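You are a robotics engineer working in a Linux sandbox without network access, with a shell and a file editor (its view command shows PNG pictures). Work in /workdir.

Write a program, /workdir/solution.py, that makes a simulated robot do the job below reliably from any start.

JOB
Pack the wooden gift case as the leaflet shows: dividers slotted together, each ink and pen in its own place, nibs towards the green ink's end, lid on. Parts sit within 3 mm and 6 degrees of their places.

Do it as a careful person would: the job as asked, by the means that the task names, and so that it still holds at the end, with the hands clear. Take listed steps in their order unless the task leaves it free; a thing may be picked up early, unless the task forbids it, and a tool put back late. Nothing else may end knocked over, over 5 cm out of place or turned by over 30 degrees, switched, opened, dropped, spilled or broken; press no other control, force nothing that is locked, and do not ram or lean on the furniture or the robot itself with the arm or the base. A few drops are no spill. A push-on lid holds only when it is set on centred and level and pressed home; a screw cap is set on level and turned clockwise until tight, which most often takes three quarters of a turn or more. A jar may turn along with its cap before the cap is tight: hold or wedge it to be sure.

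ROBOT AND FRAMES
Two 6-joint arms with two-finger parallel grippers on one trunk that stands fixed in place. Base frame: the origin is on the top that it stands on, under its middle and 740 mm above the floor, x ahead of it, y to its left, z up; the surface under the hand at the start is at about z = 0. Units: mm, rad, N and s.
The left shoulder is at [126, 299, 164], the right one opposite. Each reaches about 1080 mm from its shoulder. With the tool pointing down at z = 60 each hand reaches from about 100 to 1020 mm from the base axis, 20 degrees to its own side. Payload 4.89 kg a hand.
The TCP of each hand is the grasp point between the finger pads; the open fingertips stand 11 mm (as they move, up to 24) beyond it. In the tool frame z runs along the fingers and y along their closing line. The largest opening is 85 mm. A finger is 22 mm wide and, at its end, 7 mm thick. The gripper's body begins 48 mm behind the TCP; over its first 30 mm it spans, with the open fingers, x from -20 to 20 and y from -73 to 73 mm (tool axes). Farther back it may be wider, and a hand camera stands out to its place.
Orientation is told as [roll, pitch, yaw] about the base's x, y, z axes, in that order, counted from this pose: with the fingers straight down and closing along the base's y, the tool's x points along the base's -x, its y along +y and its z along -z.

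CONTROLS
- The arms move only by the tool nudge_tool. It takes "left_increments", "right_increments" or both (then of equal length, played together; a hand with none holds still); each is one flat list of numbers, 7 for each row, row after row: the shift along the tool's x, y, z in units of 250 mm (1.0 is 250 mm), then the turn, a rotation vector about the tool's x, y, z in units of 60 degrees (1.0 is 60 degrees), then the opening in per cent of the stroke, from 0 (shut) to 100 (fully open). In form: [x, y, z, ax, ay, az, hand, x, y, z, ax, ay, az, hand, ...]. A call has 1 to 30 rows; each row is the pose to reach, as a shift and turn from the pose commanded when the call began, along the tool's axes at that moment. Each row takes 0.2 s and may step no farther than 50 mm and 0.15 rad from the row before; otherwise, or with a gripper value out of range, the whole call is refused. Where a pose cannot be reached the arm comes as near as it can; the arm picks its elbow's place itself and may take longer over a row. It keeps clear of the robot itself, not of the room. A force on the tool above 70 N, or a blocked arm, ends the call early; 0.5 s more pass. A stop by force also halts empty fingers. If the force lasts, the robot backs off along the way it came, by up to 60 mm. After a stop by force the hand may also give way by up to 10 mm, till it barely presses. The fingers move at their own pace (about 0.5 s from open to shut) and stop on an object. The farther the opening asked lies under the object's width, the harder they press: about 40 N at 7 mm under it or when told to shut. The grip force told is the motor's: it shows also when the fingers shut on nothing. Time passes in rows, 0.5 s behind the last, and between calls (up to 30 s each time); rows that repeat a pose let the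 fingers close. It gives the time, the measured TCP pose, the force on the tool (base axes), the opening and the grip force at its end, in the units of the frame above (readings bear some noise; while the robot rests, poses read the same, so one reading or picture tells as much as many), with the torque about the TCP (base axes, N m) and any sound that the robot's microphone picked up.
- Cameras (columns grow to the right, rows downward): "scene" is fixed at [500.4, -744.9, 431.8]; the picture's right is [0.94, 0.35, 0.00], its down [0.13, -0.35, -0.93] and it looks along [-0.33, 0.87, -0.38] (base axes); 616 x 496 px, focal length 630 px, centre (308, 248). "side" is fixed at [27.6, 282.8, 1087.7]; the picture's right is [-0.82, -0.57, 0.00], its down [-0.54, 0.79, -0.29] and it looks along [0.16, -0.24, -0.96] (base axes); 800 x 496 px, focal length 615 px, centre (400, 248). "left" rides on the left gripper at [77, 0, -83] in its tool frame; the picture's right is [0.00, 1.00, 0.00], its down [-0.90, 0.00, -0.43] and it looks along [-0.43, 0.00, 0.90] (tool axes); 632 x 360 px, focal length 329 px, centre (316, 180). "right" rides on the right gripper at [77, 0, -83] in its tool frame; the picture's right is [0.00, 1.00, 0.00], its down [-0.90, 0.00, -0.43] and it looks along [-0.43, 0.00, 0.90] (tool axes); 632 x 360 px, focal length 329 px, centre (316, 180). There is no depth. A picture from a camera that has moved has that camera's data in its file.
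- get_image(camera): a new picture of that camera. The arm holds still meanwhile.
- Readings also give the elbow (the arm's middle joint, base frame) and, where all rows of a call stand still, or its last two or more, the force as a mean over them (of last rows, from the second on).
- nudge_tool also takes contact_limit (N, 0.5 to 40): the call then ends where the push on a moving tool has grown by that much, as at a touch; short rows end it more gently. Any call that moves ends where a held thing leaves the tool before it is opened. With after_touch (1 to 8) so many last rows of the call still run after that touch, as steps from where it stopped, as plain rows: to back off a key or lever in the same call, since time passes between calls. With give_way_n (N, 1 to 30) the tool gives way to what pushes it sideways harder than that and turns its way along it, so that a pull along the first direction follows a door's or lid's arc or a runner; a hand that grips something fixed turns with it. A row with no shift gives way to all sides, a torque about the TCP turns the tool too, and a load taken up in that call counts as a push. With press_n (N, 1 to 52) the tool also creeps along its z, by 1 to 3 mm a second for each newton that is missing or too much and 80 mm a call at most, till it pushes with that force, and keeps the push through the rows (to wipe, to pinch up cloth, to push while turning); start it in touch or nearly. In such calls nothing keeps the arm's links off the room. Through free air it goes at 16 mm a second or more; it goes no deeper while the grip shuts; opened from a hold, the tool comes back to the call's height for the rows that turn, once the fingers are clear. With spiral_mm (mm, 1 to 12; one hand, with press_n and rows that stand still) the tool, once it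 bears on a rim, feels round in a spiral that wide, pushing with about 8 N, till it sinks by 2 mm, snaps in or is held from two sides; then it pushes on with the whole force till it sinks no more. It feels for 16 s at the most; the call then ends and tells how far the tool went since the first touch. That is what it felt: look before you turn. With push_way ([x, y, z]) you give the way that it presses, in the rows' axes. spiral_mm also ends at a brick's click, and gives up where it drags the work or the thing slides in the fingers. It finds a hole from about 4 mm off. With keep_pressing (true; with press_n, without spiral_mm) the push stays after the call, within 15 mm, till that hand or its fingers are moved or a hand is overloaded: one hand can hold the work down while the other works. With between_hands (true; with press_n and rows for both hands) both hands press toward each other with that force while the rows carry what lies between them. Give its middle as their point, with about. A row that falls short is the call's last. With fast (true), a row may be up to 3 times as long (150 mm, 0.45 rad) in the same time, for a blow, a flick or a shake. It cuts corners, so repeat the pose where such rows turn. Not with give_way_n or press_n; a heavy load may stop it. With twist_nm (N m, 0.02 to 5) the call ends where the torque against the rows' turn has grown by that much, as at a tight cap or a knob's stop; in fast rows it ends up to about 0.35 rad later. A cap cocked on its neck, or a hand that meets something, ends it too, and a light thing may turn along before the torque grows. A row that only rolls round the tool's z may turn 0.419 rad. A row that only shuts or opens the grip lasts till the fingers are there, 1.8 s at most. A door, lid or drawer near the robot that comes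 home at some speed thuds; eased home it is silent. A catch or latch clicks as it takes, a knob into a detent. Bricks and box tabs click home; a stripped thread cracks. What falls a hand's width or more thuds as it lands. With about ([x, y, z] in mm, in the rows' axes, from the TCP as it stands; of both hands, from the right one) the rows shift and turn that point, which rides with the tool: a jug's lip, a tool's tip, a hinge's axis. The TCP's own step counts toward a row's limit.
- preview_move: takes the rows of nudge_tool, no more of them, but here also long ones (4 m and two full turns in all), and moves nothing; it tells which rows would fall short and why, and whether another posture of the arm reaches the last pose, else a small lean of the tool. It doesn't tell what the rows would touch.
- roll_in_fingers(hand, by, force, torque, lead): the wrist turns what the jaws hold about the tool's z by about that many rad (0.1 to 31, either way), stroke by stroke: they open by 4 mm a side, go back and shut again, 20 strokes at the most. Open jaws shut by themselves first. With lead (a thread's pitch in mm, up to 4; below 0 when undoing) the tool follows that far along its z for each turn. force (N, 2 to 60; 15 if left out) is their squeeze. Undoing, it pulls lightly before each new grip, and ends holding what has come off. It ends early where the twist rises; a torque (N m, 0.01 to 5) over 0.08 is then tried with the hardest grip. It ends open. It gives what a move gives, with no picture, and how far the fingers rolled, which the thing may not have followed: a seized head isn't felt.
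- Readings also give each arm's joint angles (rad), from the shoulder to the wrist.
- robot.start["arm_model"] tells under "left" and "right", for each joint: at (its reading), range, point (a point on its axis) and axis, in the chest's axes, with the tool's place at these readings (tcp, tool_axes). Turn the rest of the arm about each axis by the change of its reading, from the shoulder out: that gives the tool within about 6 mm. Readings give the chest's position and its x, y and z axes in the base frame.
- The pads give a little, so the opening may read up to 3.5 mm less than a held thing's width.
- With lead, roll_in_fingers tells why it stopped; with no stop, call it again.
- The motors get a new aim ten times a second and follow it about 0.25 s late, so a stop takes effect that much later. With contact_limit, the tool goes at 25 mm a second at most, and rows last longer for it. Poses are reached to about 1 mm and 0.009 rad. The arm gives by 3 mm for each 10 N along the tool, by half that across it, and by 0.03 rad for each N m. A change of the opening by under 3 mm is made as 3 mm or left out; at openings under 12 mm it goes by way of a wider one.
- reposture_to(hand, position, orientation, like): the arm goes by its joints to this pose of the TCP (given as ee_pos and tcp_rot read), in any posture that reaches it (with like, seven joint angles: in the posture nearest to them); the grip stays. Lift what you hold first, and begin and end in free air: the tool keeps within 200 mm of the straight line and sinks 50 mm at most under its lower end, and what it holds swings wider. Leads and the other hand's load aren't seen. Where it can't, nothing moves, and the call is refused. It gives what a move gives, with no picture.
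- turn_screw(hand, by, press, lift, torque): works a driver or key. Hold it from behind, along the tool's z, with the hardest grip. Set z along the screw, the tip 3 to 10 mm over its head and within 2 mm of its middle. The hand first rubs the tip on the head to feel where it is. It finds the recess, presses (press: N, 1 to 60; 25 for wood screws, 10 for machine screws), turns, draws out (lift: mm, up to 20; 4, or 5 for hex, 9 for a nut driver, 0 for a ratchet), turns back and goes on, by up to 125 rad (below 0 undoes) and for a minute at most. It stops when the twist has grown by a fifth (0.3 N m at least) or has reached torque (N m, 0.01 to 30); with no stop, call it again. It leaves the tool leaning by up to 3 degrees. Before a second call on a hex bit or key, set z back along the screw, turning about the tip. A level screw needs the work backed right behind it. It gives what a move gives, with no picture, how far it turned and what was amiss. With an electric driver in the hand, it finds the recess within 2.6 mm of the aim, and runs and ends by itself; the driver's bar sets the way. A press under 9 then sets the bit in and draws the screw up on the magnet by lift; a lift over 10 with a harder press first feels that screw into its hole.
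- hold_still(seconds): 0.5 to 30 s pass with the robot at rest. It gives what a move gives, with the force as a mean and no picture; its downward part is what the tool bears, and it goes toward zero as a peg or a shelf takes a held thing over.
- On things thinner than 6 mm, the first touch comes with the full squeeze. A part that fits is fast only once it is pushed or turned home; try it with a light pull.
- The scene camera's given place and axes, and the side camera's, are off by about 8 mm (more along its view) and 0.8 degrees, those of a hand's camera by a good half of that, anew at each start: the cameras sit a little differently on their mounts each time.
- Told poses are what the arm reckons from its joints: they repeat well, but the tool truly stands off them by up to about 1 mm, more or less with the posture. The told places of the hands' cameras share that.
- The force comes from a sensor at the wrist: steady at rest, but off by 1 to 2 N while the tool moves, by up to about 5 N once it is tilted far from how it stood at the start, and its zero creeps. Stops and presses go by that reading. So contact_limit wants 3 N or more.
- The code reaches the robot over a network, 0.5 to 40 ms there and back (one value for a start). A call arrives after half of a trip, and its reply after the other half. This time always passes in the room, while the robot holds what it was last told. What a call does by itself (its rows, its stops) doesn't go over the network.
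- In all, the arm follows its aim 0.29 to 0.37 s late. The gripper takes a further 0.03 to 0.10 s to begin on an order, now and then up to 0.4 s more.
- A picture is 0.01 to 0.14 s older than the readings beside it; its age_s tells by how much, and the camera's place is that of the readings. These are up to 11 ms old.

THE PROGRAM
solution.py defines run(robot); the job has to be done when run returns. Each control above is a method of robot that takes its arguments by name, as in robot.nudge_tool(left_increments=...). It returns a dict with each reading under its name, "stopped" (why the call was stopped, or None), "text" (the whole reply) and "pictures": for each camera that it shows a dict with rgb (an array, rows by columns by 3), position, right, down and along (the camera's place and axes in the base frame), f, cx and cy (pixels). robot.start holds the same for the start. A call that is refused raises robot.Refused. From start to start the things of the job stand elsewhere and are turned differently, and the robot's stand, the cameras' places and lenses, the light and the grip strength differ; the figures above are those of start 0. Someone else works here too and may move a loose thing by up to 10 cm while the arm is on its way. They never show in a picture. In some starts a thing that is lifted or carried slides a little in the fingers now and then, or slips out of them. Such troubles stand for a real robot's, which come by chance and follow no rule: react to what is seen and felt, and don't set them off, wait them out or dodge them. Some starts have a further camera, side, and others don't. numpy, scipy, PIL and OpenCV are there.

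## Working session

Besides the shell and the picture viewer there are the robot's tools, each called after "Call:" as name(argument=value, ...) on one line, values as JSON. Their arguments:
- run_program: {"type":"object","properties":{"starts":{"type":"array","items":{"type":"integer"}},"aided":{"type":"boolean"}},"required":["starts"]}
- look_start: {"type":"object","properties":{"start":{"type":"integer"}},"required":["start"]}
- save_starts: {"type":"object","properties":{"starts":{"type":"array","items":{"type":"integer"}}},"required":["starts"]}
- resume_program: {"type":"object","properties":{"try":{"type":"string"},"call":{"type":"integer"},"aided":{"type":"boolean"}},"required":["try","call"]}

Start 0 reads:
clock: 0.0
left_ee_pos: [470.5, 489.2, 283.8]
left_tcp_rot: [0.0, 0.0, 0.0]
left_force: [0.0, 0.0, 0.0]
left_moment: [0.0, 0.0, 0.0]
left_gripper_width: 85.2
left_gripper_force: 0.0
left_joint angles: [-0.494, -0.223, 0.0, 1.93, 1.707, 1.571, -0.496]
left_elbow: [-19.9, 368.9, 578.0]
right_ee_pos: [474.3, -13.6, 266.7]
right_tcp_rot: [0.0, 0.0, 0.0]
right_force: [0.0, 0.0, 0.0]
right_moment: [0.0, 0.0, 0.0]
right_gripper_width: 85.2
right_gripper_force: 0.1
right_joint angles: [0.543, 0.188, 0.0, 1.569, 1.758, 1.571, 0.543]
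right_elbow: [124.9, -373.0, 582.0]
chest position: [-0.1, -0.3, 163.9]
chest axes: [[1.0, 0.0, 0.0], [0.0, 1.0, 0.0], [0.0, 0.0, 1.0]]
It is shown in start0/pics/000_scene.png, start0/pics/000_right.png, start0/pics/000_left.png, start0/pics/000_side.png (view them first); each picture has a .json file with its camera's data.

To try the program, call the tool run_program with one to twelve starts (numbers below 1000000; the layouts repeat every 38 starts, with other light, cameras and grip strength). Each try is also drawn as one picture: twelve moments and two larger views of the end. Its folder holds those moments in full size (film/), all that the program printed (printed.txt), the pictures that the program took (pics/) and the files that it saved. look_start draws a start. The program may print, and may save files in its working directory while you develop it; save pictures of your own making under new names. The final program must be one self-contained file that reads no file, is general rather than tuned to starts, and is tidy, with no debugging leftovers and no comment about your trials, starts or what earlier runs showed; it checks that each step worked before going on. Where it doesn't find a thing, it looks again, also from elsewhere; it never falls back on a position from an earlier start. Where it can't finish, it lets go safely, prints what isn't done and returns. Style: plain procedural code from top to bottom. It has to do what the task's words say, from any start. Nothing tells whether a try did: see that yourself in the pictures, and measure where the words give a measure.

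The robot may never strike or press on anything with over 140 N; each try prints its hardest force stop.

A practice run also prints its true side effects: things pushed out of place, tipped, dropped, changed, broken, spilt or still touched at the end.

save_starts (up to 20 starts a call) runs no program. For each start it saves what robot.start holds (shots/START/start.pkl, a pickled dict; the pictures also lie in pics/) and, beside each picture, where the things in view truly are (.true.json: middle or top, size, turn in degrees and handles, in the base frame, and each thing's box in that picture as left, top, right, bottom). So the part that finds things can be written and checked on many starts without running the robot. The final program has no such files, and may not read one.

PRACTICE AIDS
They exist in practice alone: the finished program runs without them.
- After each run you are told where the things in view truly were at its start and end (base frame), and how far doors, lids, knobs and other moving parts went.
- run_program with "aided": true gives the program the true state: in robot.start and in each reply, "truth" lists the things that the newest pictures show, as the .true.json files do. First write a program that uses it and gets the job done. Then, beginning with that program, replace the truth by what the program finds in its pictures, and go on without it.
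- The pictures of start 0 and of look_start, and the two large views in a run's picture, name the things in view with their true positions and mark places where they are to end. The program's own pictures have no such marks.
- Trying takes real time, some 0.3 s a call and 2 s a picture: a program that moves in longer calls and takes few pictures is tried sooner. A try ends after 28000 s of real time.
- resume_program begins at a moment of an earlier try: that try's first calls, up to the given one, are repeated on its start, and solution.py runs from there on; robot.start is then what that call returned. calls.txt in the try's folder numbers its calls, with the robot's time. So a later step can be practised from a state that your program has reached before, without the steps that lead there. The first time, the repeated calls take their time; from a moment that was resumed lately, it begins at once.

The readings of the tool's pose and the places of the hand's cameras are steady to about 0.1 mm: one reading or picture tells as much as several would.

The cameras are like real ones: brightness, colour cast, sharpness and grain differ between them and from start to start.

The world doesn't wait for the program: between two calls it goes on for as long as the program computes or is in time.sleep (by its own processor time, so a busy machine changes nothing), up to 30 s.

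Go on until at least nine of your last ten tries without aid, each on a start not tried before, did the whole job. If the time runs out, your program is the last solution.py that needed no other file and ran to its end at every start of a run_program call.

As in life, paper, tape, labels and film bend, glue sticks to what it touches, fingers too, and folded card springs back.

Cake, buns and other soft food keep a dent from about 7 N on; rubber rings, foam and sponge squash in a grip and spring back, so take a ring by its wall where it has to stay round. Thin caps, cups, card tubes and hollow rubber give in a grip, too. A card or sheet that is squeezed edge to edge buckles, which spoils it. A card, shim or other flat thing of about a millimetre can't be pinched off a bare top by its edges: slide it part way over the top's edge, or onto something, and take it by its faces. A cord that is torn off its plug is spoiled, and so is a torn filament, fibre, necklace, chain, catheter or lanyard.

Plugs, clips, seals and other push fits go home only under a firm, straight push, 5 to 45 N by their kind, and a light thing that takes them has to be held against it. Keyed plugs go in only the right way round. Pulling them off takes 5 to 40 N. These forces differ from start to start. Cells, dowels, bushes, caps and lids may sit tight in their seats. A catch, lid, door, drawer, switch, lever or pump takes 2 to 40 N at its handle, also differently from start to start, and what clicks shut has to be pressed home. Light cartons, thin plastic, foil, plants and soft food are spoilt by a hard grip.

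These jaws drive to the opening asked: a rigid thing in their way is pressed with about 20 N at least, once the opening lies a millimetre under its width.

```bash
cd /workdir && ls -laR . | head -50 && cat start0/pics/*.json | head -100; nproc; free -g; python3 -V
```

```text
.:
total 16
drwxr-xr-x  4 agent agent 4096 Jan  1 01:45 .
drwxr-xr-x 22 root  root  4096 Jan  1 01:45 ..
drwxr-xr-x  2 agent agent 4096 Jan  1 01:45 pics
drwxr-xr-x  3 agent agent 4096 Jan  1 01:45 start0

./pics:
total 8
drwxr-xr-x 2 agent agent 4096 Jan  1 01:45 .
drwxr-xr-x 4 agent agent 4096 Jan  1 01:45 ..

./start0:
total 12
drwxr-xr-x 3 agent agent 4096 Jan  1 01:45 .
drwxr-xr-x 4 agent agent 4096 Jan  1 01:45 ..
drwxr-xr-x 2 agent agent 4096 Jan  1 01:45 pics

./start0/pics:
total 1544
drwxr-xr-x 2 agent agent   4096 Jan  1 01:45 .
drwxr-xr-x 3 agent agent   4096 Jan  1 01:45 ..
-rw-r--r-- 1 agent agent    190 Jan  1  1970 000_left.json
-rw-r--r-- 1 agent agent 253737 Jan  1  1970 000_left.png
-rw-r--r-- 1 agent agent    194 Jan  1  1970 000_right.json
-rw-r--r-- 1 agent agent 338953 Jan  1  1970 000_right.png
-rw-r--r-- 1 agent agent    192 Jan  1  1970 000_scene.json
-rw-r--r-- 1 agent agent 384148 Jan  1  1970 000_scene.png
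-rw-r--r-- 1 agent agent    196 Jan  1  1970 000_side.json
-rw-r--r-- 1 agent agent 574560 Jan  1  1970 000_side.png
{"position": [393.1, 489.8, 366.7], "right": [-0.0008, 1.0, -0.0], "down": [0.9017, 0.0007, 0.4325], "along": [0.4325, 0.0003, -0.9017], "f": 329.3, "cx": 316.0, "cy": 180.0, "age_s": 0.044}{"position": [397.2, -13.6, 350.2], "right": [-0.0006, 1.0, -0.0006], "down": [0.9018, 0.0008, 0.4324], "along": [0.4324, -0.0003, -0.9018], "f": 329.3, "cx": 316.0, "cy": 180.0, "age_s": 0.035}{"position": [500.4, -744.9, 431.8], "right": [0.9364, 0.351, 0.0], "down": [0.1327, -0.3539, -0.9258], "along": [-0.325, 0.8669, -0.378], "f": 629.5, "cx": 308.0, "cy": 248.0, "age_s": 0.048}{"position": [27.6, 282.8, 1087.7], "right": [-0.8224, -0.5689, 0.0], "down": [-0.5449, 0.7877, -0.2874], "along": [0.1635, -0.2363, -0.9578], "f": 615.1, "cx": 400.0, "cy": 248.0, "age_s": 0.041}2
               total        used        free      shared  buff/cache   available
Mem:               3           0           3           0           0           3
Swap:              0           0           0
Python 3.13.15
```

View /workdir/start0/pics/000_scene.png

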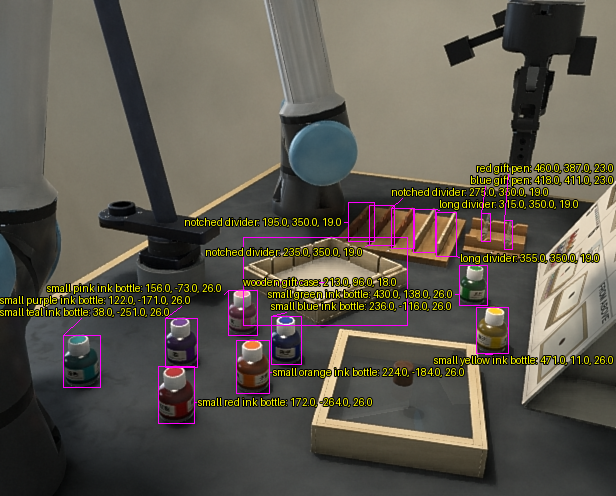

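View /workdir/start0/pics/000_right.png

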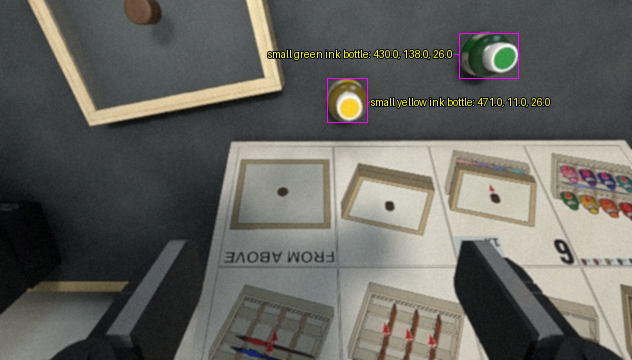

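View /workdir/start0/pics/000_left.png

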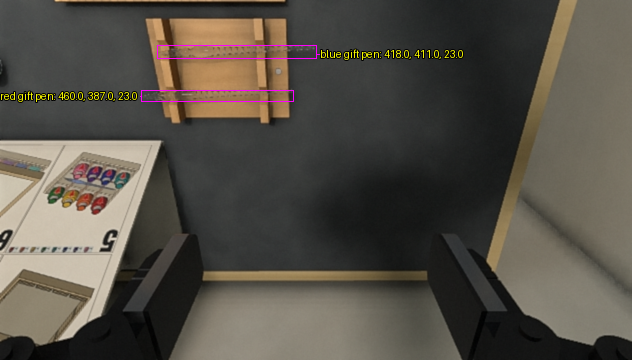

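View /workdir/start0/pics/000_side.png

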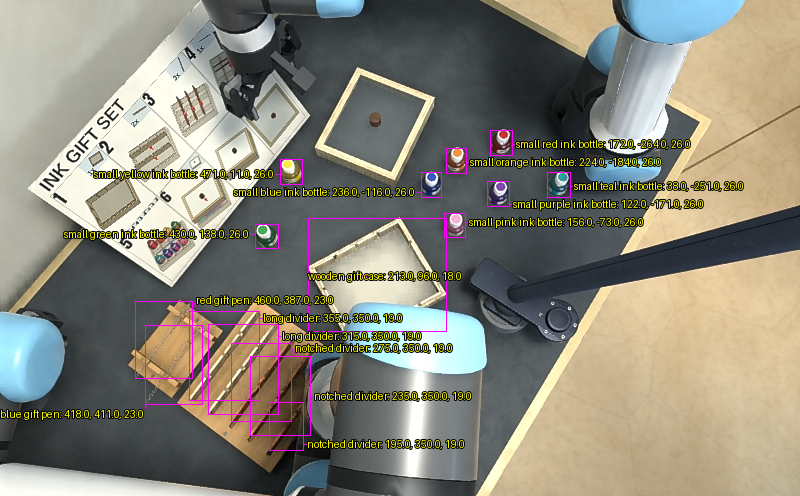

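Call:
save_starts(starts=[0,1,2,3,4,5,6,7,8,9,10,11,12,13,14,15,16,17,18,19])

```text
shots/0: start.pkl, pics/000_scene.true.json, pics/000_right.true.json, pics/000_left.true.json, pics/000_side.true.json
shots/1: start.pkl, pics/000_scene.true.json, pics/000_right.true.json, pics/000_left.true.json, pics/000_side.true.json
shots/2: start.pkl, pics/000_scene.true.json, pics/000_right.true.json, pics/000_left.true.json, pics/000_side.true.json
shots/3: start.pkl, pics/000_scene.true.json, pics/000_right.true.json, pics/000_left.true.json, pics/000_side.true.json
shots/4: start.pkl, pics/000_scene.true.json, pics/000_right.true.json, pics/000_left.true.json, pics/000_side.true.json
shots/5: start.pkl, pics/000_scene.true.json, pics/000_right.true.json, pics/000_left.true.json, pics/000_side.true.json
shots/6: start.pkl, pics/000_scene.true.json, pics/000_right.true.json, pics/000_left.true.json, pics/000_side.true.json
shots/7: start.pkl, pics/000_scene.true.json, pics/000_right.true.json, pics/000_left.true.json, pics/000_side.true.json
shots/8: start.pkl, pics/000_scene.true.json, pics/000_right.true.json, pics/000_left.true.json, pics/000_side.true.json
shots/9: start.pkl, pics/000_scene.true.json, pics/000_right.true.json, pics/000_left.true.json, pics/000_side.true.json
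shots/10: start.pkl, pics/000_scene.true.json, pics/000_right.true.json, pics/000_left.true.json, pics/000_side.true.json
shots/11: start.pkl, pics/000_scene.true.json, pics/000_right.true.json, pics/000_left.true.json, pics/000_side.true.json
shots/12: start.pkl, pics/000_scene.true.json, pics/000_right.true.json, pics/000_left.true.json, pics/000_side.true.json
shots/13: start.pkl, pics/000_scene.true.json, pics/000_right.true.json, pics/000_left.true.json, pics/000_side.true.json
shots/14: start.pkl, pics/000_scene.true.json, pics/000_right.true.json, pics/000_left.true.json, pics/000_side.true.json
shots/15: start.pkl, pics/000_scene.true.json, pics/000_right.true.json, pics/000_left.true.json, pics/000_side.true.json
shots/16: start.pkl, pics/000_scene.true.json, pics/000_right.true.json, pics/000_left.true.json, pics/000_side.true.json
shots/17: start.pkl, pics/000_scene.true.json, pics/000_right.true.json, pics/000_left.true.json, pics/000_side.true.json
shots/18: start.pkl, pics/000_scene.true.json, pics/000_right.true.json, pics/000_left.true.json, pics/000_side.true.json
shots/19: start.pkl, pics/000_scene.true.json, pics/000_right.true.json, pics/000_left.true.json, pics/000_side.true.json
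```

Call:
save_starts(starts=[20,21,22,23,24,25,26,27,28,29,30,31,32,33,34,35,36,37])

```text
shots/20: start.pkl, pics/000_scene.true.json, pics/000_right.true.json, pics/000_left.true.json, pics/000_side.true.json
shots/21: start.pkl, pics/000_scene.true.json, pics/000_right.true.json, pics/000_left.true.json, pics/000_side.true.json
shots/22: start.pkl, pics/000_scene.true.json, pics/000_right.true.json, pics/000_left.true.json, pics/000_side.true.json
shots/23: start.pkl, pics/000_scene.true.json, pics/000_right.true.json, pics/000_left.true.json, pics/000_side.true.json
shots/24: start.pkl, pics/000_scene.true.json, pics/000_right.true.json, pics/000_left.true.json, pics/000_side.true.json
shots/25: start.pkl, pics/000_scene.true.json, pics/000_right.true.json, pics/000_left.true.json, pics/000_side.true.json
shots/26: start.pkl, pics/000_scene.true.json, pics/000_right.true.json, pics/000_left.true.json, pics/000_side.true.json
shots/27: start.pkl, pics/000_scene.true.json, pics/000_right.true.json, pics/000_left.true.json, pics/000_side.true.json
shots/28: start.pkl, pics/000_scene.true.json, pics/000_right.true.json, pics/000_left.true.json, pics/000_side.true.json
shots/29: start.pkl, pics/000_scene.true.json, pics/000_right.true.json, pics/000_left.true.json, pics/000_side.true.json
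shots/30: start.pkl, pics/000_scene.true.json, pics/000_right.true.json, pics/000_left.true.json, pics/000_side.true.json
shots/31: start.pkl, pics/000_scene.true.json, pics/000_right.true.json, pics/000_left.true.json, pics/000_side.true.json
shots/32: start.pkl, pics/000_scene.true.json, pics/000_right.true.json, pics/000_left.true.json, pics/000_side.true.json
shots/33: start.pkl, pics/000_scene.true.json, pics/000_right.true.json, pics/000_left.true.json, pics/000_side.true.json
shots/34: start.pkl, pics/000_scene.true.json, pics/000_right.true.json, pics/000_left.true.json, pics/000_side.true.json
shots/35: start.pkl, pics/000_scene.true.json, pics/000_right.true.json, pics/000_left.true.json, pics/000_side.true.json
shots/36: start.pkl, pics/000_scene.true.json, pics/000_right.true.json, pics/000_left.true.json, pics/000_side.true.json
shots/37: start.pkl, pics/000_scene.true.json, pics/000_right.true.json, pics/000_left.true.json, pics/000_side.true.json
```

```bash
cd /workdir && ls shots/0 shots/0/pics && cat shots/0/pics/000_scene.true.json; echo; cat shots/0/pics/000_side.true.json; python3 -c "
import pickle
s=pickle.load(open('shots/0/start.pkl','rb'))
for k,v in s.items():
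    if k=='pictures':
        for c,p in v.items(): print(c,{a:(b if a!='rgb' else b.shape) for a,b in p.items()})
    else: print(k,':',v)
"; pip list 2>/dev/null
```

```text
shots/0:
pics
start.pkl

shots/0/pics:
000_left.json
000_left.png
000_left.true.json
000_right.json
000_right.png
000_right.true.json
000_scene.json
000_scene.png
000_scene.true.json
000_side.json
000_side.png
000_side.true.json
{"time_s": 0.0, "things": [{"name": "wooden gift case", "centre": [213.0, 96.0, 18.0], "size": [190.0, 166.0, 35.0], "yaw": 64.0, "tilt": 0, "foot_top_z": [0.0, 35.0], "box": [243, 237, 407, 325]}, {"name": "long divider", "centre": [315.0, 350.0, 19.0], "size": [179.0, 4.0, 29.0], "yaw": -90.0, "tilt": 0, "foot_top_z": [4.0, 33.0], "box": [413, 209, 435, 252]}, {"name": "long divider", "centre": [355.0, 350.0, 19.0], "size": [179.0, 4.0, 29.0], "yaw": -90.0, "tilt": 0, "foot_top_z": [4.0, 33.0], "box": [436, 212, 456, 256]}, {"name": "notched divider", "centre": [195.0, 350.0, 19.0], "size": [155.0, 4.0, 29.0], "yaw": -90.0, "tilt": 0, "foot_top_z": [4.0, 33.0], "box": [348, 202, 374, 241]}, {"name": "notched divider", "centre": [235.0, 350.0, 19.0], "size": [155.0, 4.0, 29.0], "yaw": -90.0, "tilt": 0, "foot_top_z": [4.0, 33.0], "box": [369, 205, 394, 245]}, {"name": "notched divider", "centre": [275.0, 350.0, 19.0], "size": [155.0, 4.0, 29.0], "yaw": -90.0, "tilt": 0, "foot_top_z": [4.0, 33.0], "box": [391, 208, 414, 248]}, {"name": "small red ink bottle", "centre": [172.0, -264.0, 26.0], "size": [37.0, 37.0, 52.0], "yaw": -130.0, "tilt": 0, "foot_top_z": [0.0, 52.0], "box": [158, 366, 194, 423]}, {"name": "small orange ink bottle", "centre": [224.0, -184.0, 26.0], "size": [37.0, 37.0, 52.0], "yaw": -168.0, "tilt": 0, "foot_top_z": [0.0, 52.0], "box": [236, 340, 269, 393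]}, {"name": "small yellow ink bottle", "centre": [471.0, 11.0, 26.0], "size": [37.0, 37.0, 52.0], "yaw": -37.0, "tilt": 0, "foot_top_z": [0.0, 52.0], "box": [476, 307, 508, 353]}, {"name": "small green ink bottle", "centre": [430.0, 138.0, 26.0], "size": [37.0, 37.0, 52.0], "yaw": 153.0, "tilt": 0, "foot_top_z": [0.0, 52.0], "box": [459, 265, 487, 305]}, {"name": "small teal ink bottle", "centre": [38.0, -251.0, 26.0], "size": [37.0, 37.0, 52.0], "yaw": -113.0, "tilt": 0, "foot_top_z": [0.0, 52.0], "box": [63, 335, 100, 387]}, {"name": "small blue ink bottle", "centre": [236.0, -116.0, 26.0], "size": [37.0, 37.0, 52.0], "yaw": 141.0, "tilt": 0, "foot_top_z": [0.0, 52.0], "box": [271, 316, 301, 364]}, {"name": "small purple ink bottle", "centre": [122.0, -171.0, 26.0], "size": [37.0, 37.0, 52.0], "yaw": 9.0, "tilt": 0, "foot_top_z": [0.0, 52.0], "box": [165, 318, 197, 367]}, {"name": "small pink ink bottle", "centre": [156.0, -73.0, 26.0], "size": [37.0, 37.0, 52.0], "yaw": 100.0, "tilt": 0, "foot_top_z": [0.0, 52.0], "box": [228, 290, 257, 335]}, {"name": "blue gift pen", "centre": [418.0, 411.0, 23.0], "size": [10.0, 10.0, 158.0], "yaw": -172.0, "tilt": 90, "foot_top_z": [17.0, 28.0], "box": [481, 213, 490, 241]}, {"name": "red gift pen", "centre": [460.0, 387.0, 23.0], "size": [10.0, 10.0, 158.0], "yaw": -88.0, "tilt": 89, "foot_top_z": [16.0, 30.0], "box": [504, 220, 512, 249]}]}
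{"time_s": 0.0, "things": [{"name": "wooden gift case", "centre": [213.0, 96.0, 18.0], "size": [190.0, 166.0, 35.0], "yaw": 64.0, "tilt": 0, "foot_top_z": [0.0, 35.0], "box": [308, 218, 446, 331]}, {"name": "long divider", "centre": [315.0, 350.0, 19.0], "size": [179.0, 4.0, 29.0], "yaw": -90.0, "tilt": 0, "foot_top_z": [4.0, 33.0], "box": [208, 324, 278, 414]}, {"name": "long divider", "centre": [355.0, 350.0, 19.0], "size": [179.0, 4.0, 29.0], "yaw": -90.0, "tilt": 0, "foot_top_z": [4.0, 33.0], "box": [189, 311, 259, 400]}, {"name": "notched divider", "centre": [195.0, 350.0, 19.0], "size": [155.0, 4.0, 29.0], "yaw": -90.0, "tilt": 0, "foot_top_z": [4.0, 33.0], "box": [269, 402, 303, 450]}, {"name": "notched divider", "centre": [235.0, 350.0, 19.0], "size": [155.0, 4.0, 29.0], "yaw": -90.0, "tilt": 0, "foot_top_z": [4.0, 33.0], "box": [250, 356, 310, 435]}, {"name": "notched divider", "centre": [275.0, 350.0, 19.0], "size": [155.0, 4.0, 29.0], "yaw": -90.0, "tilt": 0, "foot_top_z": [4.0, 33.0], "box": [231, 343, 291, 421]}, {"name": "small red ink bottle", "centre": [172.0, -264.0, 26.0], "size": [37.0, 37.0, 52.0], "yaw": -130.0, "tilt": 0, "foot_top_z": [0.0, 52.0], "box": [490, 130, 512, 155]}, {"name": "small orange ink bottle", "centre": [224.0, -184.0, 26.0], "size": [37.0, 37.0, 52.0], "yaw": -168.0, "tilt": 0, "foot_top_z": [0.0, 52.0], "box": [446, 148, 466, 173]}, {"name": "small yellow ink bottle", "centre": [471.0, 11.0, 26.0], "size": [37.0, 37.0, 52.0], "yaw": -37.0, "tilt": 0, "foot_top_z": [0.0, 52.0], "box": [280, 159, 302, 184]}, {"name": "small green ink bottle", "centre": [430.0, 138.0, 26.0], "size": [37.0, 37.0, 52.0], "yaw": 153.0, "tilt": 0, "foot_top_z": [0.0, 52.0], "box": [255, 224, 278, 248]}, {"name": "small teal ink bottle", "centre": [38.0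, -251.0, 26.0], "size": [37.0, 37.0, 52.0], "yaw": -113.0, "tilt": 0, "foot_top_z": [0.0, 52.0], "box": [547, 172, 570, 197]}, {"name": "small blue ink bottle", "centre": [236.0, -116.0, 26.0], "size": [37.0, 37.0, 52.0], "yaw": 141.0, "tilt": 0, "foot_top_z": [0.0, 52.0], "box": [421, 172, 441, 197]}, {"name": "small purple ink bottle", "centre": [122.0, -171.0, 26.0], "size": [37.0, 37.0, 52.0], "yaw": 9.0, "tilt": 0, "foot_top_z": [0.0, 52.0], "box": [487, 181, 509, 206]}, {"name": "small pink ink bottle", "centre": [156.0, -73.0, 26.0], "size": [37.0, 37.0, 52.0], "yaw": 100.0, "tilt": 0, "foot_top_z": [0.0, 52.0], "box": [444, 213, 465, 237]}, {"name": "blue gift pen", "centre": [418.0, 411.0, 23.0], "size": [10.0, 10.0, 158.0], "yaw": -172.0, "tilt": 90, "foot_top_z": [17.0, 28.0], "box": [145, 325, 202, 404]}, {"name": "red gift pen", "centre": [460.0, 387.0, 23.0], "size": [10.0, 10.0, 158.0], "yaw": -88.0, "tilt": 89, "foot_top_z": [16.0, 30.0], "box": [135, 301, 192, 378]}]}stopped : None
text : clock: 0.0
left_ee_pos: [470.5, 489.2, 283.8]
left_tcp_rot: [0.0, 0.0, 0.0]
left_force: [0.0, 0.0, 0.0]
left_moment: [0.0, 0.0, 0.0]
left_gripper_width: 85.2
left_gripper_force: 0.0
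left_joint angles: [-0.494, -0.223, 0.0, 1.93, 1.707, 1.571, -0.496]
left_elbow: [-19.9, 368.9, 578.0]
right_ee_pos: [474.3, -13.6, 266.7]
right_tcp_rot: [0.0, 0.0, 0.0]
right_force: [0.0, 0.0, 0.0]
right_moment: [0.0, 0.0, 0.0]
right_gripper_width: 85.2
right_gripper_force: 0.1
right_joint angles: [0.543, 0.188, 0.0, 1.569, 1.758, 1.571, 0.543]
right_elbow: [124.9, -373.0, 582.0]
chest position: [-0.1, -0.3, 163.9]
chest axes: [[1.0, 0.0, 0.0], [0.0, 1.0, 0.0], [0.0, 0.0, 1.0]]
clock : 0.0
left_ee_pos : [470.5, 489.2, 283.8]
left_tcp_rot : [0.0, 0.0, 0.0]
left_force : [0.0, 0.0, 0.0]
left_moment : [0.0, 0.0, 0.0]
left_gripper_width : 85.2
left_gripper_force : 0.0
left_joint angles : [-0.494, -0.223, 0.0, 1.93, 1.707, 1.571, -0.496]
left_elbow : [-19.9, 368.9, 578.0]
right_ee_pos : [474.3, -13.6, 266.7]
right_tcp_rot : [0.0, 0.0, 0.0]
right_force : [0.0, 0.0, 0.0]
right_moment : [0.0, 0.0, 0.0]
right_gripper_width : 85.2
right_gripper_force : 0.1
right_joint angles : [0.543, 0.188, 0.0, 1.569, 1.758, 1.571, 0.543]
right_elbow : [124.9, -373.0, 582.0]
chest position : [-0.1, -0.3, 163.9]
chest axes : [[1.0, 0.0, 0.0], [0.0, 1.0, 0.0], [0.0, 0.0, 1.0]]
scene {'position': array([ 500.4, -744.9,  431.8]), 'right': array([0.9364, 0.351 , 0.    ]), 'down': array([ 0.1327, -0.3539, -0.9258]), 'along': array([-0.325 ,  0.8669, -0.378 ]), 'f': 629.5, 'cx': 308.0, 'cy': 248.0, 'age_s': 0.048, 'rgb': (496, 616, 3)}
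right {'position': array([397.2, -13.6, 350.2]), 'right': array([-6.e-04,  1.e+00, -6.e-04]), 'down': array([9.018e-01, 8.000e-04, 4.324e-01]), 'along': array([ 4.324e-01, -3.000e-04, -9.018e-01]), 'f': 329.3, 'cx': 316.0, 'cy': 180.0, 'age_s': 0.035, 'rgb': (360, 632, 3)}
left {'position': array([393.1, 489.8, 366.7]), 'right': array([-8.e-04,  1.e+00, -0.e+00]), 'down': array([9.017e-01, 7.000e-04, 4.325e-01]), 'along': array([ 4.325e-01,  3.000e-04, -9.017e-01]), 'f': 329.3, 'cx': 316.0, 'cy': 180.0, 'age_s': 0.044, 'rgb': (360, 632, 3)}
side {'position': array([  27.6,  282.8, 1087.7]), 'right': array([-0.8224, -0.5689,  0.    ]), 'down': array([-0.5449,  0.7877, -0.2874]), 'along': array([ 0.1635, -0.2363, -0.9578]), 'f': 615.1, 'cx': 400.0, 'cy': 248.0, 'age_s': 0.041, 'rgb': (496, 800, 3)}
arm_model : {'left': {'at': [-0.49463, -0.22375, 0.0, 1.92981, 1.70641, 1.57062, -0.49498], 'range': [[-2.96706, 2.96706], [-1.65806, 1.95477], [0.0, 0.0], [0.03491, 2.86234], [-1.15192, 4.76475], [-2.96706, 2.96706], [-3.05433, 3.05433]], 'point': [[60.0, 420.0, 0.0], [125.5, 298.5, 0.0], [125.5, 298.5, 0.0], [-19.7, 369.1, 414.4], [322.2, 553.5, 361.6], [382.4, 441.7, 361.6], [470.5, 489.2, 261.6]], 'axis': [[0.0, 0.0, -1.0], [-0.4747, 0.8801, 0.0], [0.0, 0.0, 0.0], [-0.4747, 0.8801, 0.0], [0.4747, -0.8801, 0.0], [0.8801, 0.4747, 0.0004], [-0.0004, -0.0001, 1.0]], 'slides': [False, False, False, False, False, False, False], 'tcp': [470.6, 489.2, 119.6], 'tool_axes': [[-1.0, 0.0002, -0.0004], [0.0002, 1.0, 0.0001], [0.0004, 0.0001, -1.0]]}, 'right': {'at': [0.5428, 0.18832, 0.0, 1.56888, 1.75685, 1.57097, 0.54297], 'range': [[-2.96706, 2.96706], [-1.65806, 1.95477], [0.0, 0.0], [0.03491, 2.86234], [-1.15192, 4.76475], [-2.96706, 2.96706], [-3.05433, 3.05433]], 'point': [[60.0,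 -420.0, 0.0], [-11.3, -301.8, 0.0], [-11.3, -301.8, 0.0], [124.5, -372.9, 417.5], [454.3, -173.9, 344.9], [388.7, -65.2, 344.9], [474.3, -13.6, 244.8]], 'axis': [[0.0, 0.0, 1.0], [-0.5166, 0.8562, 0.0], [0.0, 0.0, 0.0], [-0.5166, 0.8562, 0.0], [0.5166, -0.8562, 0.0], [-0.8562, -0.5166, 0.0003], [-0.0001, -0.0004, -1.0]], 'slides': [False, False, False, False, False, False, False], 'tcp': [474.3, -13.6, 102.8], 'tool_axes': [[-1.0, 0.0002, 0.0001], [0.0002, 1.0, -0.0004], [-0.0001, -0.0004, -1.0]]}}
```

```bash
cd /workdir && mkdir -p tools view && cat > tools/overview.py <<'E'
import json,glob,pickle,numpy as np
for s in range(38):
    T={}
    al=[]
    for f in glob.glob(f'shots/{s}/pics/*.true.json'):
        for t in json.load(open(f))['things']:
            k=(t['name'],tuple(t['centre']))
            T[k]=t
    st=pickle.load(open(f'shots/{s}/start.pkl','rb'))
    print('==',s,list(st['pictures']),st['left_ee_pos'],st['right_ee_pos'],st['chest position'],len(T), st['left_tcp_rot'],st['right_tcp_rot'])
    for k in sorted(T):
        t=T[k]
        if 'ink' in t['name']: continue
        print('   ',t['name'],t['centre'],t['size'],t['yaw'],t['tilt'],t['foot_top_z'])
    print('    ',' '.join(f"{k[0].split()[1]}({k[1][0]:.0f},{k[1][1]:.0f})" for k in sorted(T) if 'ink' in k[0]), set(tuple(T[k]['size']) for k in T if 'ink' in k[0]))
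E
python3 tools/overview.py | head -130
```

```text
== 0 ['scene', 'right', 'left', 'side'] [470.5, 489.2, 283.8] [474.3, -13.6, 266.7] [-0.1, -0.3, 163.9] 16 [0.0, 0.0, 0.0] [0.0, 0.0, 0.0]
    blue gift pen [418.0, 411.0, 23.0] [10.0, 10.0, 158.0] -172.0 90 [17.0, 28.0]
    long divider [315.0, 350.0, 19.0] [179.0, 4.0, 29.0] -90.0 0 [4.0, 33.0]
    long divider [355.0, 350.0, 19.0] [179.0, 4.0, 29.0] -90.0 0 [4.0, 33.0]
    notched divider [195.0, 350.0, 19.0] [155.0, 4.0, 29.0] -90.0 0 [4.0, 33.0]
    notched divider [235.0, 350.0, 19.0] [155.0, 4.0, 29.0] -90.0 0 [4.0, 33.0]
    notched divider [275.0, 350.0, 19.0] [155.0, 4.0, 29.0] -90.0 0 [4.0, 33.0]
    red gift pen [460.0, 387.0, 23.0] [10.0, 10.0, 158.0] -88.0 89 [16.0, 30.0]
    wooden gift case [213.0, 96.0, 18.0] [190.0, 166.0, 35.0] 64.0 0 [0.0, 35.0]
     blue(236,-116) green(430,138) orange(224,-184) pink(156,-73) purple(122,-171) red(172,-264) teal(38,-251) yellow(471,11) {(37.0, 37.0, 52.0)}
== 1 ['scene', 'right', 'left', 'side'] [472.7, -42.7, 286.0] [506.1, -512.5, 288.1] [-0.2, -0.1, 163.9] 16 [0.0, 0.0, 0.0] [0.0, 0.0, 0.0]
    blue gift pen [468.0, 140.0, 23.0] [10.0, 10.0, 158.0] -90.0 89 [16.0, 30.0]
    long divider [365.0, 100.0, 19.0] [179.0, 4.0, 29.0] -90.0 0 [4.0, 33.0]
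    long divider [405.0, 100.0, 19.0] [179.0, 4.0, 29.0] -90.0 0 [4.0, 33.0]
    notched divider [245.0, 100.0, 19.0] [155.0, 4.0, 29.0] -90.0 0 [4.0, 33.0]
    notched divider [285.0, 100.0, 19.0] [155.0, 4.0, 29.0] -90.0 0 [4.0, 33.0]
    notched divider [325.0, 100.0, 19.0] [155.0, 4.0, 29.0] -90.0 0 [4.0, 33.0]
    red gift pen [512.0, 140.0, 23.0] [10.0, 10.0, 158.0] -90.0 89 [16.0, 30.0]
    wooden gift case [326.0, -122.0, 18.0] [190.0, 166.0, 35.0] 3.0 0 [0.0, 35.0]
     blue(134,-547) green(179,-332) orange(321,-553) pink(176,-91) purple(282,-330) red(173,-253) teal(517,-251) yellow(488,-148) {(37.0, 37.0, 52.0)}
== 2 ['scene', 'right', 'left', 'side'] [485.8, 578.4, 335.1] [474.4, 11.1, 251.4] [0.1, -0.1, 164.1] 16 [0.0, -0.002, -0.002] [0.0, 0.0, 0.0]
    blue gift pen [418.0, 390.0, 23.0] [10.0, 10.0, 158.0] -90.0 89 [16.0, 30.0]
    long divider [315.0, 350.0, 19.0] [179.0, 4.0, 29.0] -90.0 0 [4.0, 33.0]
    long divider [355.0, 350.0, 19.0] [179.0, 4.0, 29.0] -90.0 0 [4.0, 33.0]
    notched divider [195.0, 350.0, 19.0] [155.0, 4.0, 29.0] -90.0 0 [4.0, 33.0]
    notched divider [235.0, 350.0, 19.0] [155.0, 4.0, 29.0] -90.0 0 [4.0, 33.0]
    notched divider [275.0, 350.0, 19.0] [155.0, 4.0, 29.0] -90.0 0 [4.0, 33.0]
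    red gift pen [462.0, 390.0, 23.0] [10.0, 10.0, 158.0] -90.0 89 [16.0, 30.0]
    wooden gift case [300.0, 142.0, 18.0] [190.0, 166.0, 35.0] 92.0 0 [0.0, 35.0]
     blue(53,85) green(421,-22) orange(144,-292) pink(152,111) purple(323,-22) red(172,-19) teal(165,-141) yellow(274,-386) {(37.0, 37.0, 52.0)}
== 3 ['scene', 'right', 'left', 'side'] [539.3, 563.1, 272.4] [561.5, -16.8, 318.6] [-0.1, -0.2, 164.1] 16 [0.0, 0.0, -0.002] [0.0, -0.002, 0.0]
    blue gift pen [467.0, 361.0, 23.0] [10.0, 10.0, 158.0] -95.0 89 [16.0, 31.0]
    long divider [365.0, 350.0, 19.0] [179.0, 4.0, 29.0] -90.0 0 [4.0, 33.0]
    long divider [405.0, 350.0, 19.0] [179.0, 4.0, 29.0] -90.0 0 [4.0, 33.0]
    notched divider [245.0, 350.0, 19.0] [155.0, 4.0, 29.0] -90.0 0 [4.0, 33.0]
    notched divider [285.0, 350.0, 19.0] [155.0, 4.0, 29.0] -90.0 0 [4.0, 33.0]
    notched divider [325.0, 350.0, 19.0] [155.0, 4.0, 29.0] -90.0 0 [4.0, 33.0]
    red gift pen [512.0, 390.0, 23.0] [10.0, 10.0, 158.0] -90.0 89 [16.0, 30.0]
    wooden gift case [391.0, 102.0, 18.0] [190.0, 166.0, 35.0] -13.0 0 [0.0, 35.0]
     blue(403,-70) green(102,-7) orange(195,-211) pink(204,131) purple(123,91) red(283,-177) teal(275,-247) yellow(302,-340) {(37.0, 37.0, 52.0)}
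== 4 ['scene', 'right', 'left', 'side'] [613.6, 336.1, 256.8] [547.9, -120.6, 290.8] [-0.0, 0.2, 164.1] 16 [0.0, -0.002, 0.0] [0.002, 0.0, 0.0]
    blue gift pen [468.0, 340.0, 23.0] [10.0, 10.0, 158.0] -90.0 89 [16.0, 30.0]
    long divider [365.0, 300.0, 19.0] [179.0, 4.0, 29.0] -90.0 0 [4.0, 33.0]
    long divider [405.0, 300.0, 19.0] [179.0, 4.0, 29.0] -90.0 0 [4.0, 33.0]
    notched divider [245.0, 300.0, 19.0] [155.0, 4.0, 29.0] -90.0 0 [4.0, 33.0]
    notched divider [285.0, 300.0, 19.0] [155.0, 4.0, 29.0] -90.0 0 [4.0, 33.0]
    notched divider [325.0, 300.0, 19.0] [155.0, 4.0, 29.0] -90.0 0 [4.0, 33.0]
    red gift pen [512.0, 340.0, 23.0] [10.0, 10.0, 158.0] -90.0 89 [16.0, 30.0]
    wooden gift case [333.0, 62.0, 18.0] [190.0, 166.0, 35.0] 168.0 0 [0.0, 35.0]
     blue(153,-3) green(318,-130) orange(236,-253) pink(235,-344) purple(475,-80) red(159,-282) teal(229,-473) yellow(429,-415) {(37.0, 37.0, 52.0)}
== 5 ['scene', 'right', 'left', 'side'] [598.4, 424.4, 255.0] [550.6, -106.3, 264.7] [-0.1, 0.3, 163.9] 16 [0.0, 0.0, 0.0] [0.0, 0.0, 0.0]
    blue gift pen [468.0, 390.0, 23.0] [10.0, 10.0, 158.0] -90.0 89 [16.0, 30.0]
    long divider [365.0, 350.0, 19.0] [179.0, 4.0, 29.0] -90.0 0 [4.0, 33.0]
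    long divider [405.0, 350.0, 19.0] [179.0, 4.0, 29.0] -90.0 0 [4.0, 33.0]
    notched divider [245.0, 350.0, 19.0] [155.0, 4.0, 29.0] -90.0 0 [4.0, 33.0]
    notched divider [285.0, 350.0, 19.0] [155.0, 4.0, 29.0] -90.0 0 [4.0, 33.0]
    notched divider [325.0, 350.0, 19.0] [155.0, 4.0, 29.0] -90.0 0 [4.0, 33.0]
    red gift pen [512.0, 390.0, 23.0] [10.0, 10.0, 158.0] -90.0 89 [16.0, 30.0]
    wooden gift case [430.0, 47.0, 18.0] [190.0, 166.0, 35.0] 0.0 0 [0.0, 35.0]
     blue(309,-76) green(93,63) orange(184,-152) pink(176,-8) purple(283,34) red(186,-310) teal(276,-220) yellow(398,-368) {(37.0, 37.0, 52.0)}
== 6 ['scene', 'right', 'left', 'side'] [518.6, 544.1, 337.3] [473.5, 40.2, 303.4] [0.0, -0.0, 163.8] 16 [0.001, 0.0, 0.0] [0.0, 0.0, 0.0]
    blue gift pen [468.0, 440.0, 23.0] [10.0, 10.0, 158.0] -90.0 89 [16.0, 30.0]
    long divider [365.0, 400.0, 19.0] [179.0, 4.0, 29.0] -90.0 0 [4.0, 33.0]
    long divider [405.0, 400.0, 19.0] [179.0, 4.0, 29.0] -90.0 0 [4.0, 33.0]
    notched divider [245.0, 400.0, 19.0] [155.0, 4.0, 29.0] -90.0 0 [4.0, 33.0]
    notched divider [285.0, 400.0, 19.0] [155.0, 4.0, 29.0] -90.0 0 [4.0, 33.0]
    notched divider [325.0, 400.0, 19.0] [155.0, 4.0, 29.0] -90.0 0 [4.0, 33.0]
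    red gift pen [512.0, 439.0, 23.0] [10.0, 10.0, 158.0] -77.0 89 [16.0, 30.0]
    wooden gift case [126.0, 176.0, 18.0] [190.0, 166.0, 35.0] -74.0 0 [0.0, 35.0]
     blue(209,-10) green(285,56) orange(108,-250) pink(316,-11) purple(296,-132) red(279,195) teal(174,-166) yellow(412,199) {(37.0, 37.0, 52.0)}
== 7 ['scene', 'right', 'left', 'side'] [320.9, 781.8, 258.3] [473.9, 23.9, 319.7] [-0.1, 0.0, 164.0] 16 [0.0, 0.0, 0.0] [-0.002, -0.002, 0.003]
    blue gift pen [471.0, 441.0, 23.0] [10.0, 10.0, 158.0] -22.0 89 [16.0, 30.0]
    long divider [365.0, 400.0, 19.0] [179.0, 4.0, 29.0] -90.0 0 [4.0, 33.0]
    long divider [405.0, 400.0, 19.0] [179.0, 4.0, 29.0] -90.0 0 [4.0, 33.0]
    notched divider [245.0, 400.0, 19.0] [155.0, 4.0, 29.0] -90.0 0 [4.0, 33.0]
    notched divider [285.0, 400.0, 19.0] [155.0, 4.0, 29.0] -90.0 0 [4.0, 33.0]
    notched divider [325.0, 400.0, 19.0] [155.0, 4.0, 29.0] -90.0 0 [4.0, 33.0]
    red gift pen [513.0, 463.0, 23.0] [10.0, 10.0, 158.0] 77.0 90 [17.0, 28.0]
    wooden gift case [363.0, 156.0, 18.0] [190.0, 166.0, 35.0] 158.0 0 [0.0, 35.0]
     blue(224,-58) green(208,207) orange(253,-270) pink(198,56) purple(38,-240) red(434,1) teal(223,-363) yellow(288,8) {(37.0, 37.0, 52.0)}
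== 8 ['scene', 'right', 'left', 'side'] [646.8, 396.7, 334.8] [539.1, -154.6, 324.6] [0.1, 0.1, 164.1] 16 [0.0, 0.0, 0.0] [0.0, 0.0, 0.0]
    blue gift pen [467.0, 364.0, 23.0] [10.0, 10.0, 158.0] 87.0 90 [17.0, 28.0]
    long divider [365.0, 300.0, 19.0] [179.0, 4.0, 29.0] -90.0 0 [4.0, 33.0]
    long divider [405.0, 300.0, 19.0] [179.0, 4.0, 29.0] -90.0 0 [4.0, 33.0]
    notched divider [245.0, 300.0, 19.0] [155.0, 4.0, 29.0] -90.0 0 [4.0, 33.0]
    notched divider [285.0, 300.0, 19.0] [155.0, 4.0, 29.0] -90.0 0 [4.0, 33.0]
    notched divider [325.0, 300.0, 19.0] [155.0, 4.0, 29.0] -90.0 0 [4.0, 33.0]
    red gift pen [512.0, 340.0, 23.0] [10.0, 10.0, 158.0] -90.0 89 [16.0, 30.0]
    wooden gift case [227.0, 42.0, 18.0] [190.0, 166.0, 35.0] 115.0 0 [0.0, 35.0]
     blue(280,-407) green(111,-309) orange(31,-224) pink(396,-51) purple(123,-141) red(452,19) teal(217,-241) yellow(391,107) {(37.0, 37.0, 52.0)}
== 9 ['scene', 'right', 'left', 'side'] [626.8, 433.4, 289.2] [533.7, -173.4, 278.5] [0.2, 0.0, 164.0] 16 [0.0, 0.003, 0.0] [0.0, 0.0, 0.0]
    blue gift pen [468.0, 340.0, 23.0] [10.0, 10.0, 158.0] -90.0 89 [16.0, 30.0]
    long divider [365.0, 300.0, 19.0] [179.0, 4.0, 29.0] -90.0 0 [4.0, 33.0]
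    long divider [405.0, 300.0, 19.0] [179.0, 4.0, 29.0] -90.0 0 [4.0, 33.0]
    notched divider [245.0, 300.0, 19.0] [155.0, 4.0, 29.0] -90.0 0 [4.0, 33.0]
    notched divider [285.0, 300.0, 19.0] [155.0, 4.0, 29.0] -90.0 0 [4.0, 33.0]
    notched divider [325.0, 300.0, 19.0] [155.0, 4.0, 29.0] -90.0 0 [4.0, 33.0]
    red gift pen [511.0, 357.0, 23.0] [10.0, 10.0, 158.0] -136.0 89 [17.0, 29.0]
    wooden gift case [422.0, 52.0, 18.0] [190.0, 166.0, 35.0] -173.0 0 [0.0, 35.0]
     blue(194,-326) green(227,59) orange(416,-185) pink(469,-82) purple(172,-157) red(279,-258) teal(394,-104) yellow(159,52) {(37.0, 37.0, 52.0)}
== 10 ['scene', 'right', 'left', 'side'] [536.2, 165.5, 291.5] [575.3, -369.8, 262.5] [-0.1, 0.1, 163.9] 16 [0.0, 0.0, 0.002] [-0.004, -0.002, 0.002]
    blue gift pen [466.0, 256.0, 23.0] [10.0, 10.0, 158.0] -93.0 89 [17.0, 29.0]
    long divider [365.0, 200.0, 19.0] [179.0, 4.0, 29.0] -90.0 0 [4.0, 33.0]
    long divider [405.0, 200.0, 19.0] [179.0, 4.0, 29.0] -90.0 0 [4.0, 33.0]
    notched divider [245.0, 200.0, 19.0] [155.0, 4.0, 29.0] -90.0 0 [4.0, 33.0]
    notched divider [285.0, 200.0, 19.0] [155.0, 4.0, 29.0] -90.0 0 [4.0, 33.0]
    notched divider [325.0, 200.0, 19.0] [155.0, 4.0, 29.0] -90.0 0 [4.0, 33.0]
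    red gift pen [514.0, 266.0, 23.0] [10.0, 10.0, 158.0] 84.0 91 [16.0, 29.0]
    wooden gift case [271.0, -24.0, 18.0] [190.0, 166.0, 35.0] 173.0 0 [0.0, 35.0]
     blue(232,-399) green(469,-172) orange(78,-204) pink(200,-334) purple(335,-228) red(275,-181) teal(232,-465) yellow(132,-280) {(37.0, 37.0, 52.0)}
== 11 ['scene', 'right', 'left', 'side'] [532.5, 176.6, 344.4] [599.9, -309.1, 269.7] [0.2, 0.0, 164.2] 16 [0.0, 0.0, 0.002] [0.0, 0.0, 0.003]
    blue gift pen [466.0, 255.0, 23.0] [10.0, 10.0, 158.0] -92.0 89 [17.0, 29.0]
    long divider [365.0, 200.0, 19.0] [179.0, 4.0, 29.0] -90.0 0 [4.0, 33.0]
    long divider [405.0, 200.0, 19.0] [179.0, 4.0, 29.0] -90.0 0 [4.0, 33.0]
    notched divider [245.0, 200.0, 19.0] [155.0, 4.0, 29.0] -90.0 0 [4.0, 33.0]
    notched divider [285.0, 200.0, 19.0] [155.0, 4.0, 29.0] -90.0 0 [4.0, 33.0]
    notched divider [325.0, 200.0, 19.0] [155.0, 4.0, 29.0] -90.0 0 [4.0, 33.0]
    red gift pen [512.0, 240.0, 23.0] [10.0, 10.0, 158.0] -90.0 89 [16.0, 30.0]
    wooden gift case [329.0, -15.0, 18.0] [190.0, 166.0, 35.0] -165.0 0 [0.0, 35.0]
     blue(306,-463) green(347,-214) orange(280,-177) pink(131,-288) purple(122,2) red(188,-175) teal(440,-287) yellow(482,-100) {(37.0, 37.0, 52.0)}
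== 12 ['scene', 'right', 'left', 'side'] [473.0, 573.2, 276.8] [471.0, 60.5, 288.0] [0.2, -0.1, 163.9] 16 [0.0, 0.0, 0.0] [0.0, -0.002, 0.0]
    blue gift pen [468.0, 440.0, 23.0] [10.0, 10.0, 158.0] -90.0 89 [16.0, 30.0]
    long divider [365.0, 400.0, 19.0] [179.0, 4.0, 29.0] -90.0 0 [4.0, 33.0]
    long divider [405.0, 400.0, 19.0] [179.0, 4.0, 29.0] -90.0 0 [4.0, 33.0]
    notched divider [245.0, 400.0, 19.0] [155.0, 4.0, 29.0] -90.0 0 [4.0, 33.0]
    notched divider [285.0, 400.0, 19.0] [155.0, 4.0, 29.0] -90.0 0 [4.0, 33.0]
    notched divider [325.0, 400.0, 19.0] [155.0, 4.0, 29.0] -90.0 0 [4.0, 33.0]
    red gift pen [512.0, 440.0, 23.0] [10.0, 10.0, 158.0] -90.0 89 [16.0, 30.0]
    wooden gift case [333.0, 127.0, 18.0] [190.0, 166.0, 35.0] -79.0 0 [0.0, 35.0]
     blue(336,-123) green(122,134) orange(158,-197) pink(470,128) purple(413,-19) red(449,-91) teal(183,46) yellow(196,-52) {(37.0, 37.0, 52.0)}Traceback (most recent call last):
  File "/workdir/tools/overview.py", line 14, in <module>
    print('   ',t['name'],t['centre'],t['size'],t['yaw'],t['tilt'],t['foot_top_z'])
    ~~~~~^^^^^^^^^^^^^^^^^^^^^^^^^^^^^^^^^^^^^^^^^^^^^^^^^^^^^^^^^^^^^^^^^^^^^^^^^^
BrokenPipeError: [Errno 32] Broken pipe
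```

```bash
cd /workdir && cat > tools/mont.py <<'E'
import sys,cv2,numpy as np
def mont(files,out,cols=3,scale=1.0):
    ims=[cv2.imread(f) if isinstance(f,str) else f for f in files]
    h=max(i.shape[0] for i in ims);w=max(i.shape[1] for i in ims)
    rows=(len(ims)+cols-1)//cols
    M=np.zeros((rows*h,cols*w,3),np.uint8)
    for k,i in enumerate(ims):
        r,c=divmod(k,cols);M[r*h:r*h+i.shape[0],c*w:c*w+i.shape[1]]=i
        if isinstance(files[k],str): cv2.putText(M,files[k][-32:],(c*w+3,r*h+14),0,0.5,(0,255,255),1)
    if scale!=1: M=cv2.resize(M,None,fx=scale,fy=scale,interpolation=cv2.INTER_AREA if scale<1 else cv2.INTER_CUBIC)
    cv2.imwrite(out,M)
if __name__=='__main__':
    mont(sys.argv[4:],sys.argv[1],int(sys.argv[2]),float(sys.argv[3]))
E
python3 tools/mont.py view/m.png 3 0.85 shots/{0,1,2,3,4,5,6,7,8}/pics/000_side.png; python3 tools/mont.py view/m2.png 3 1 shots/{0,1,2,3,4,5,6,7,8}/pics/000_scene.png
```

```text
(no output)
```

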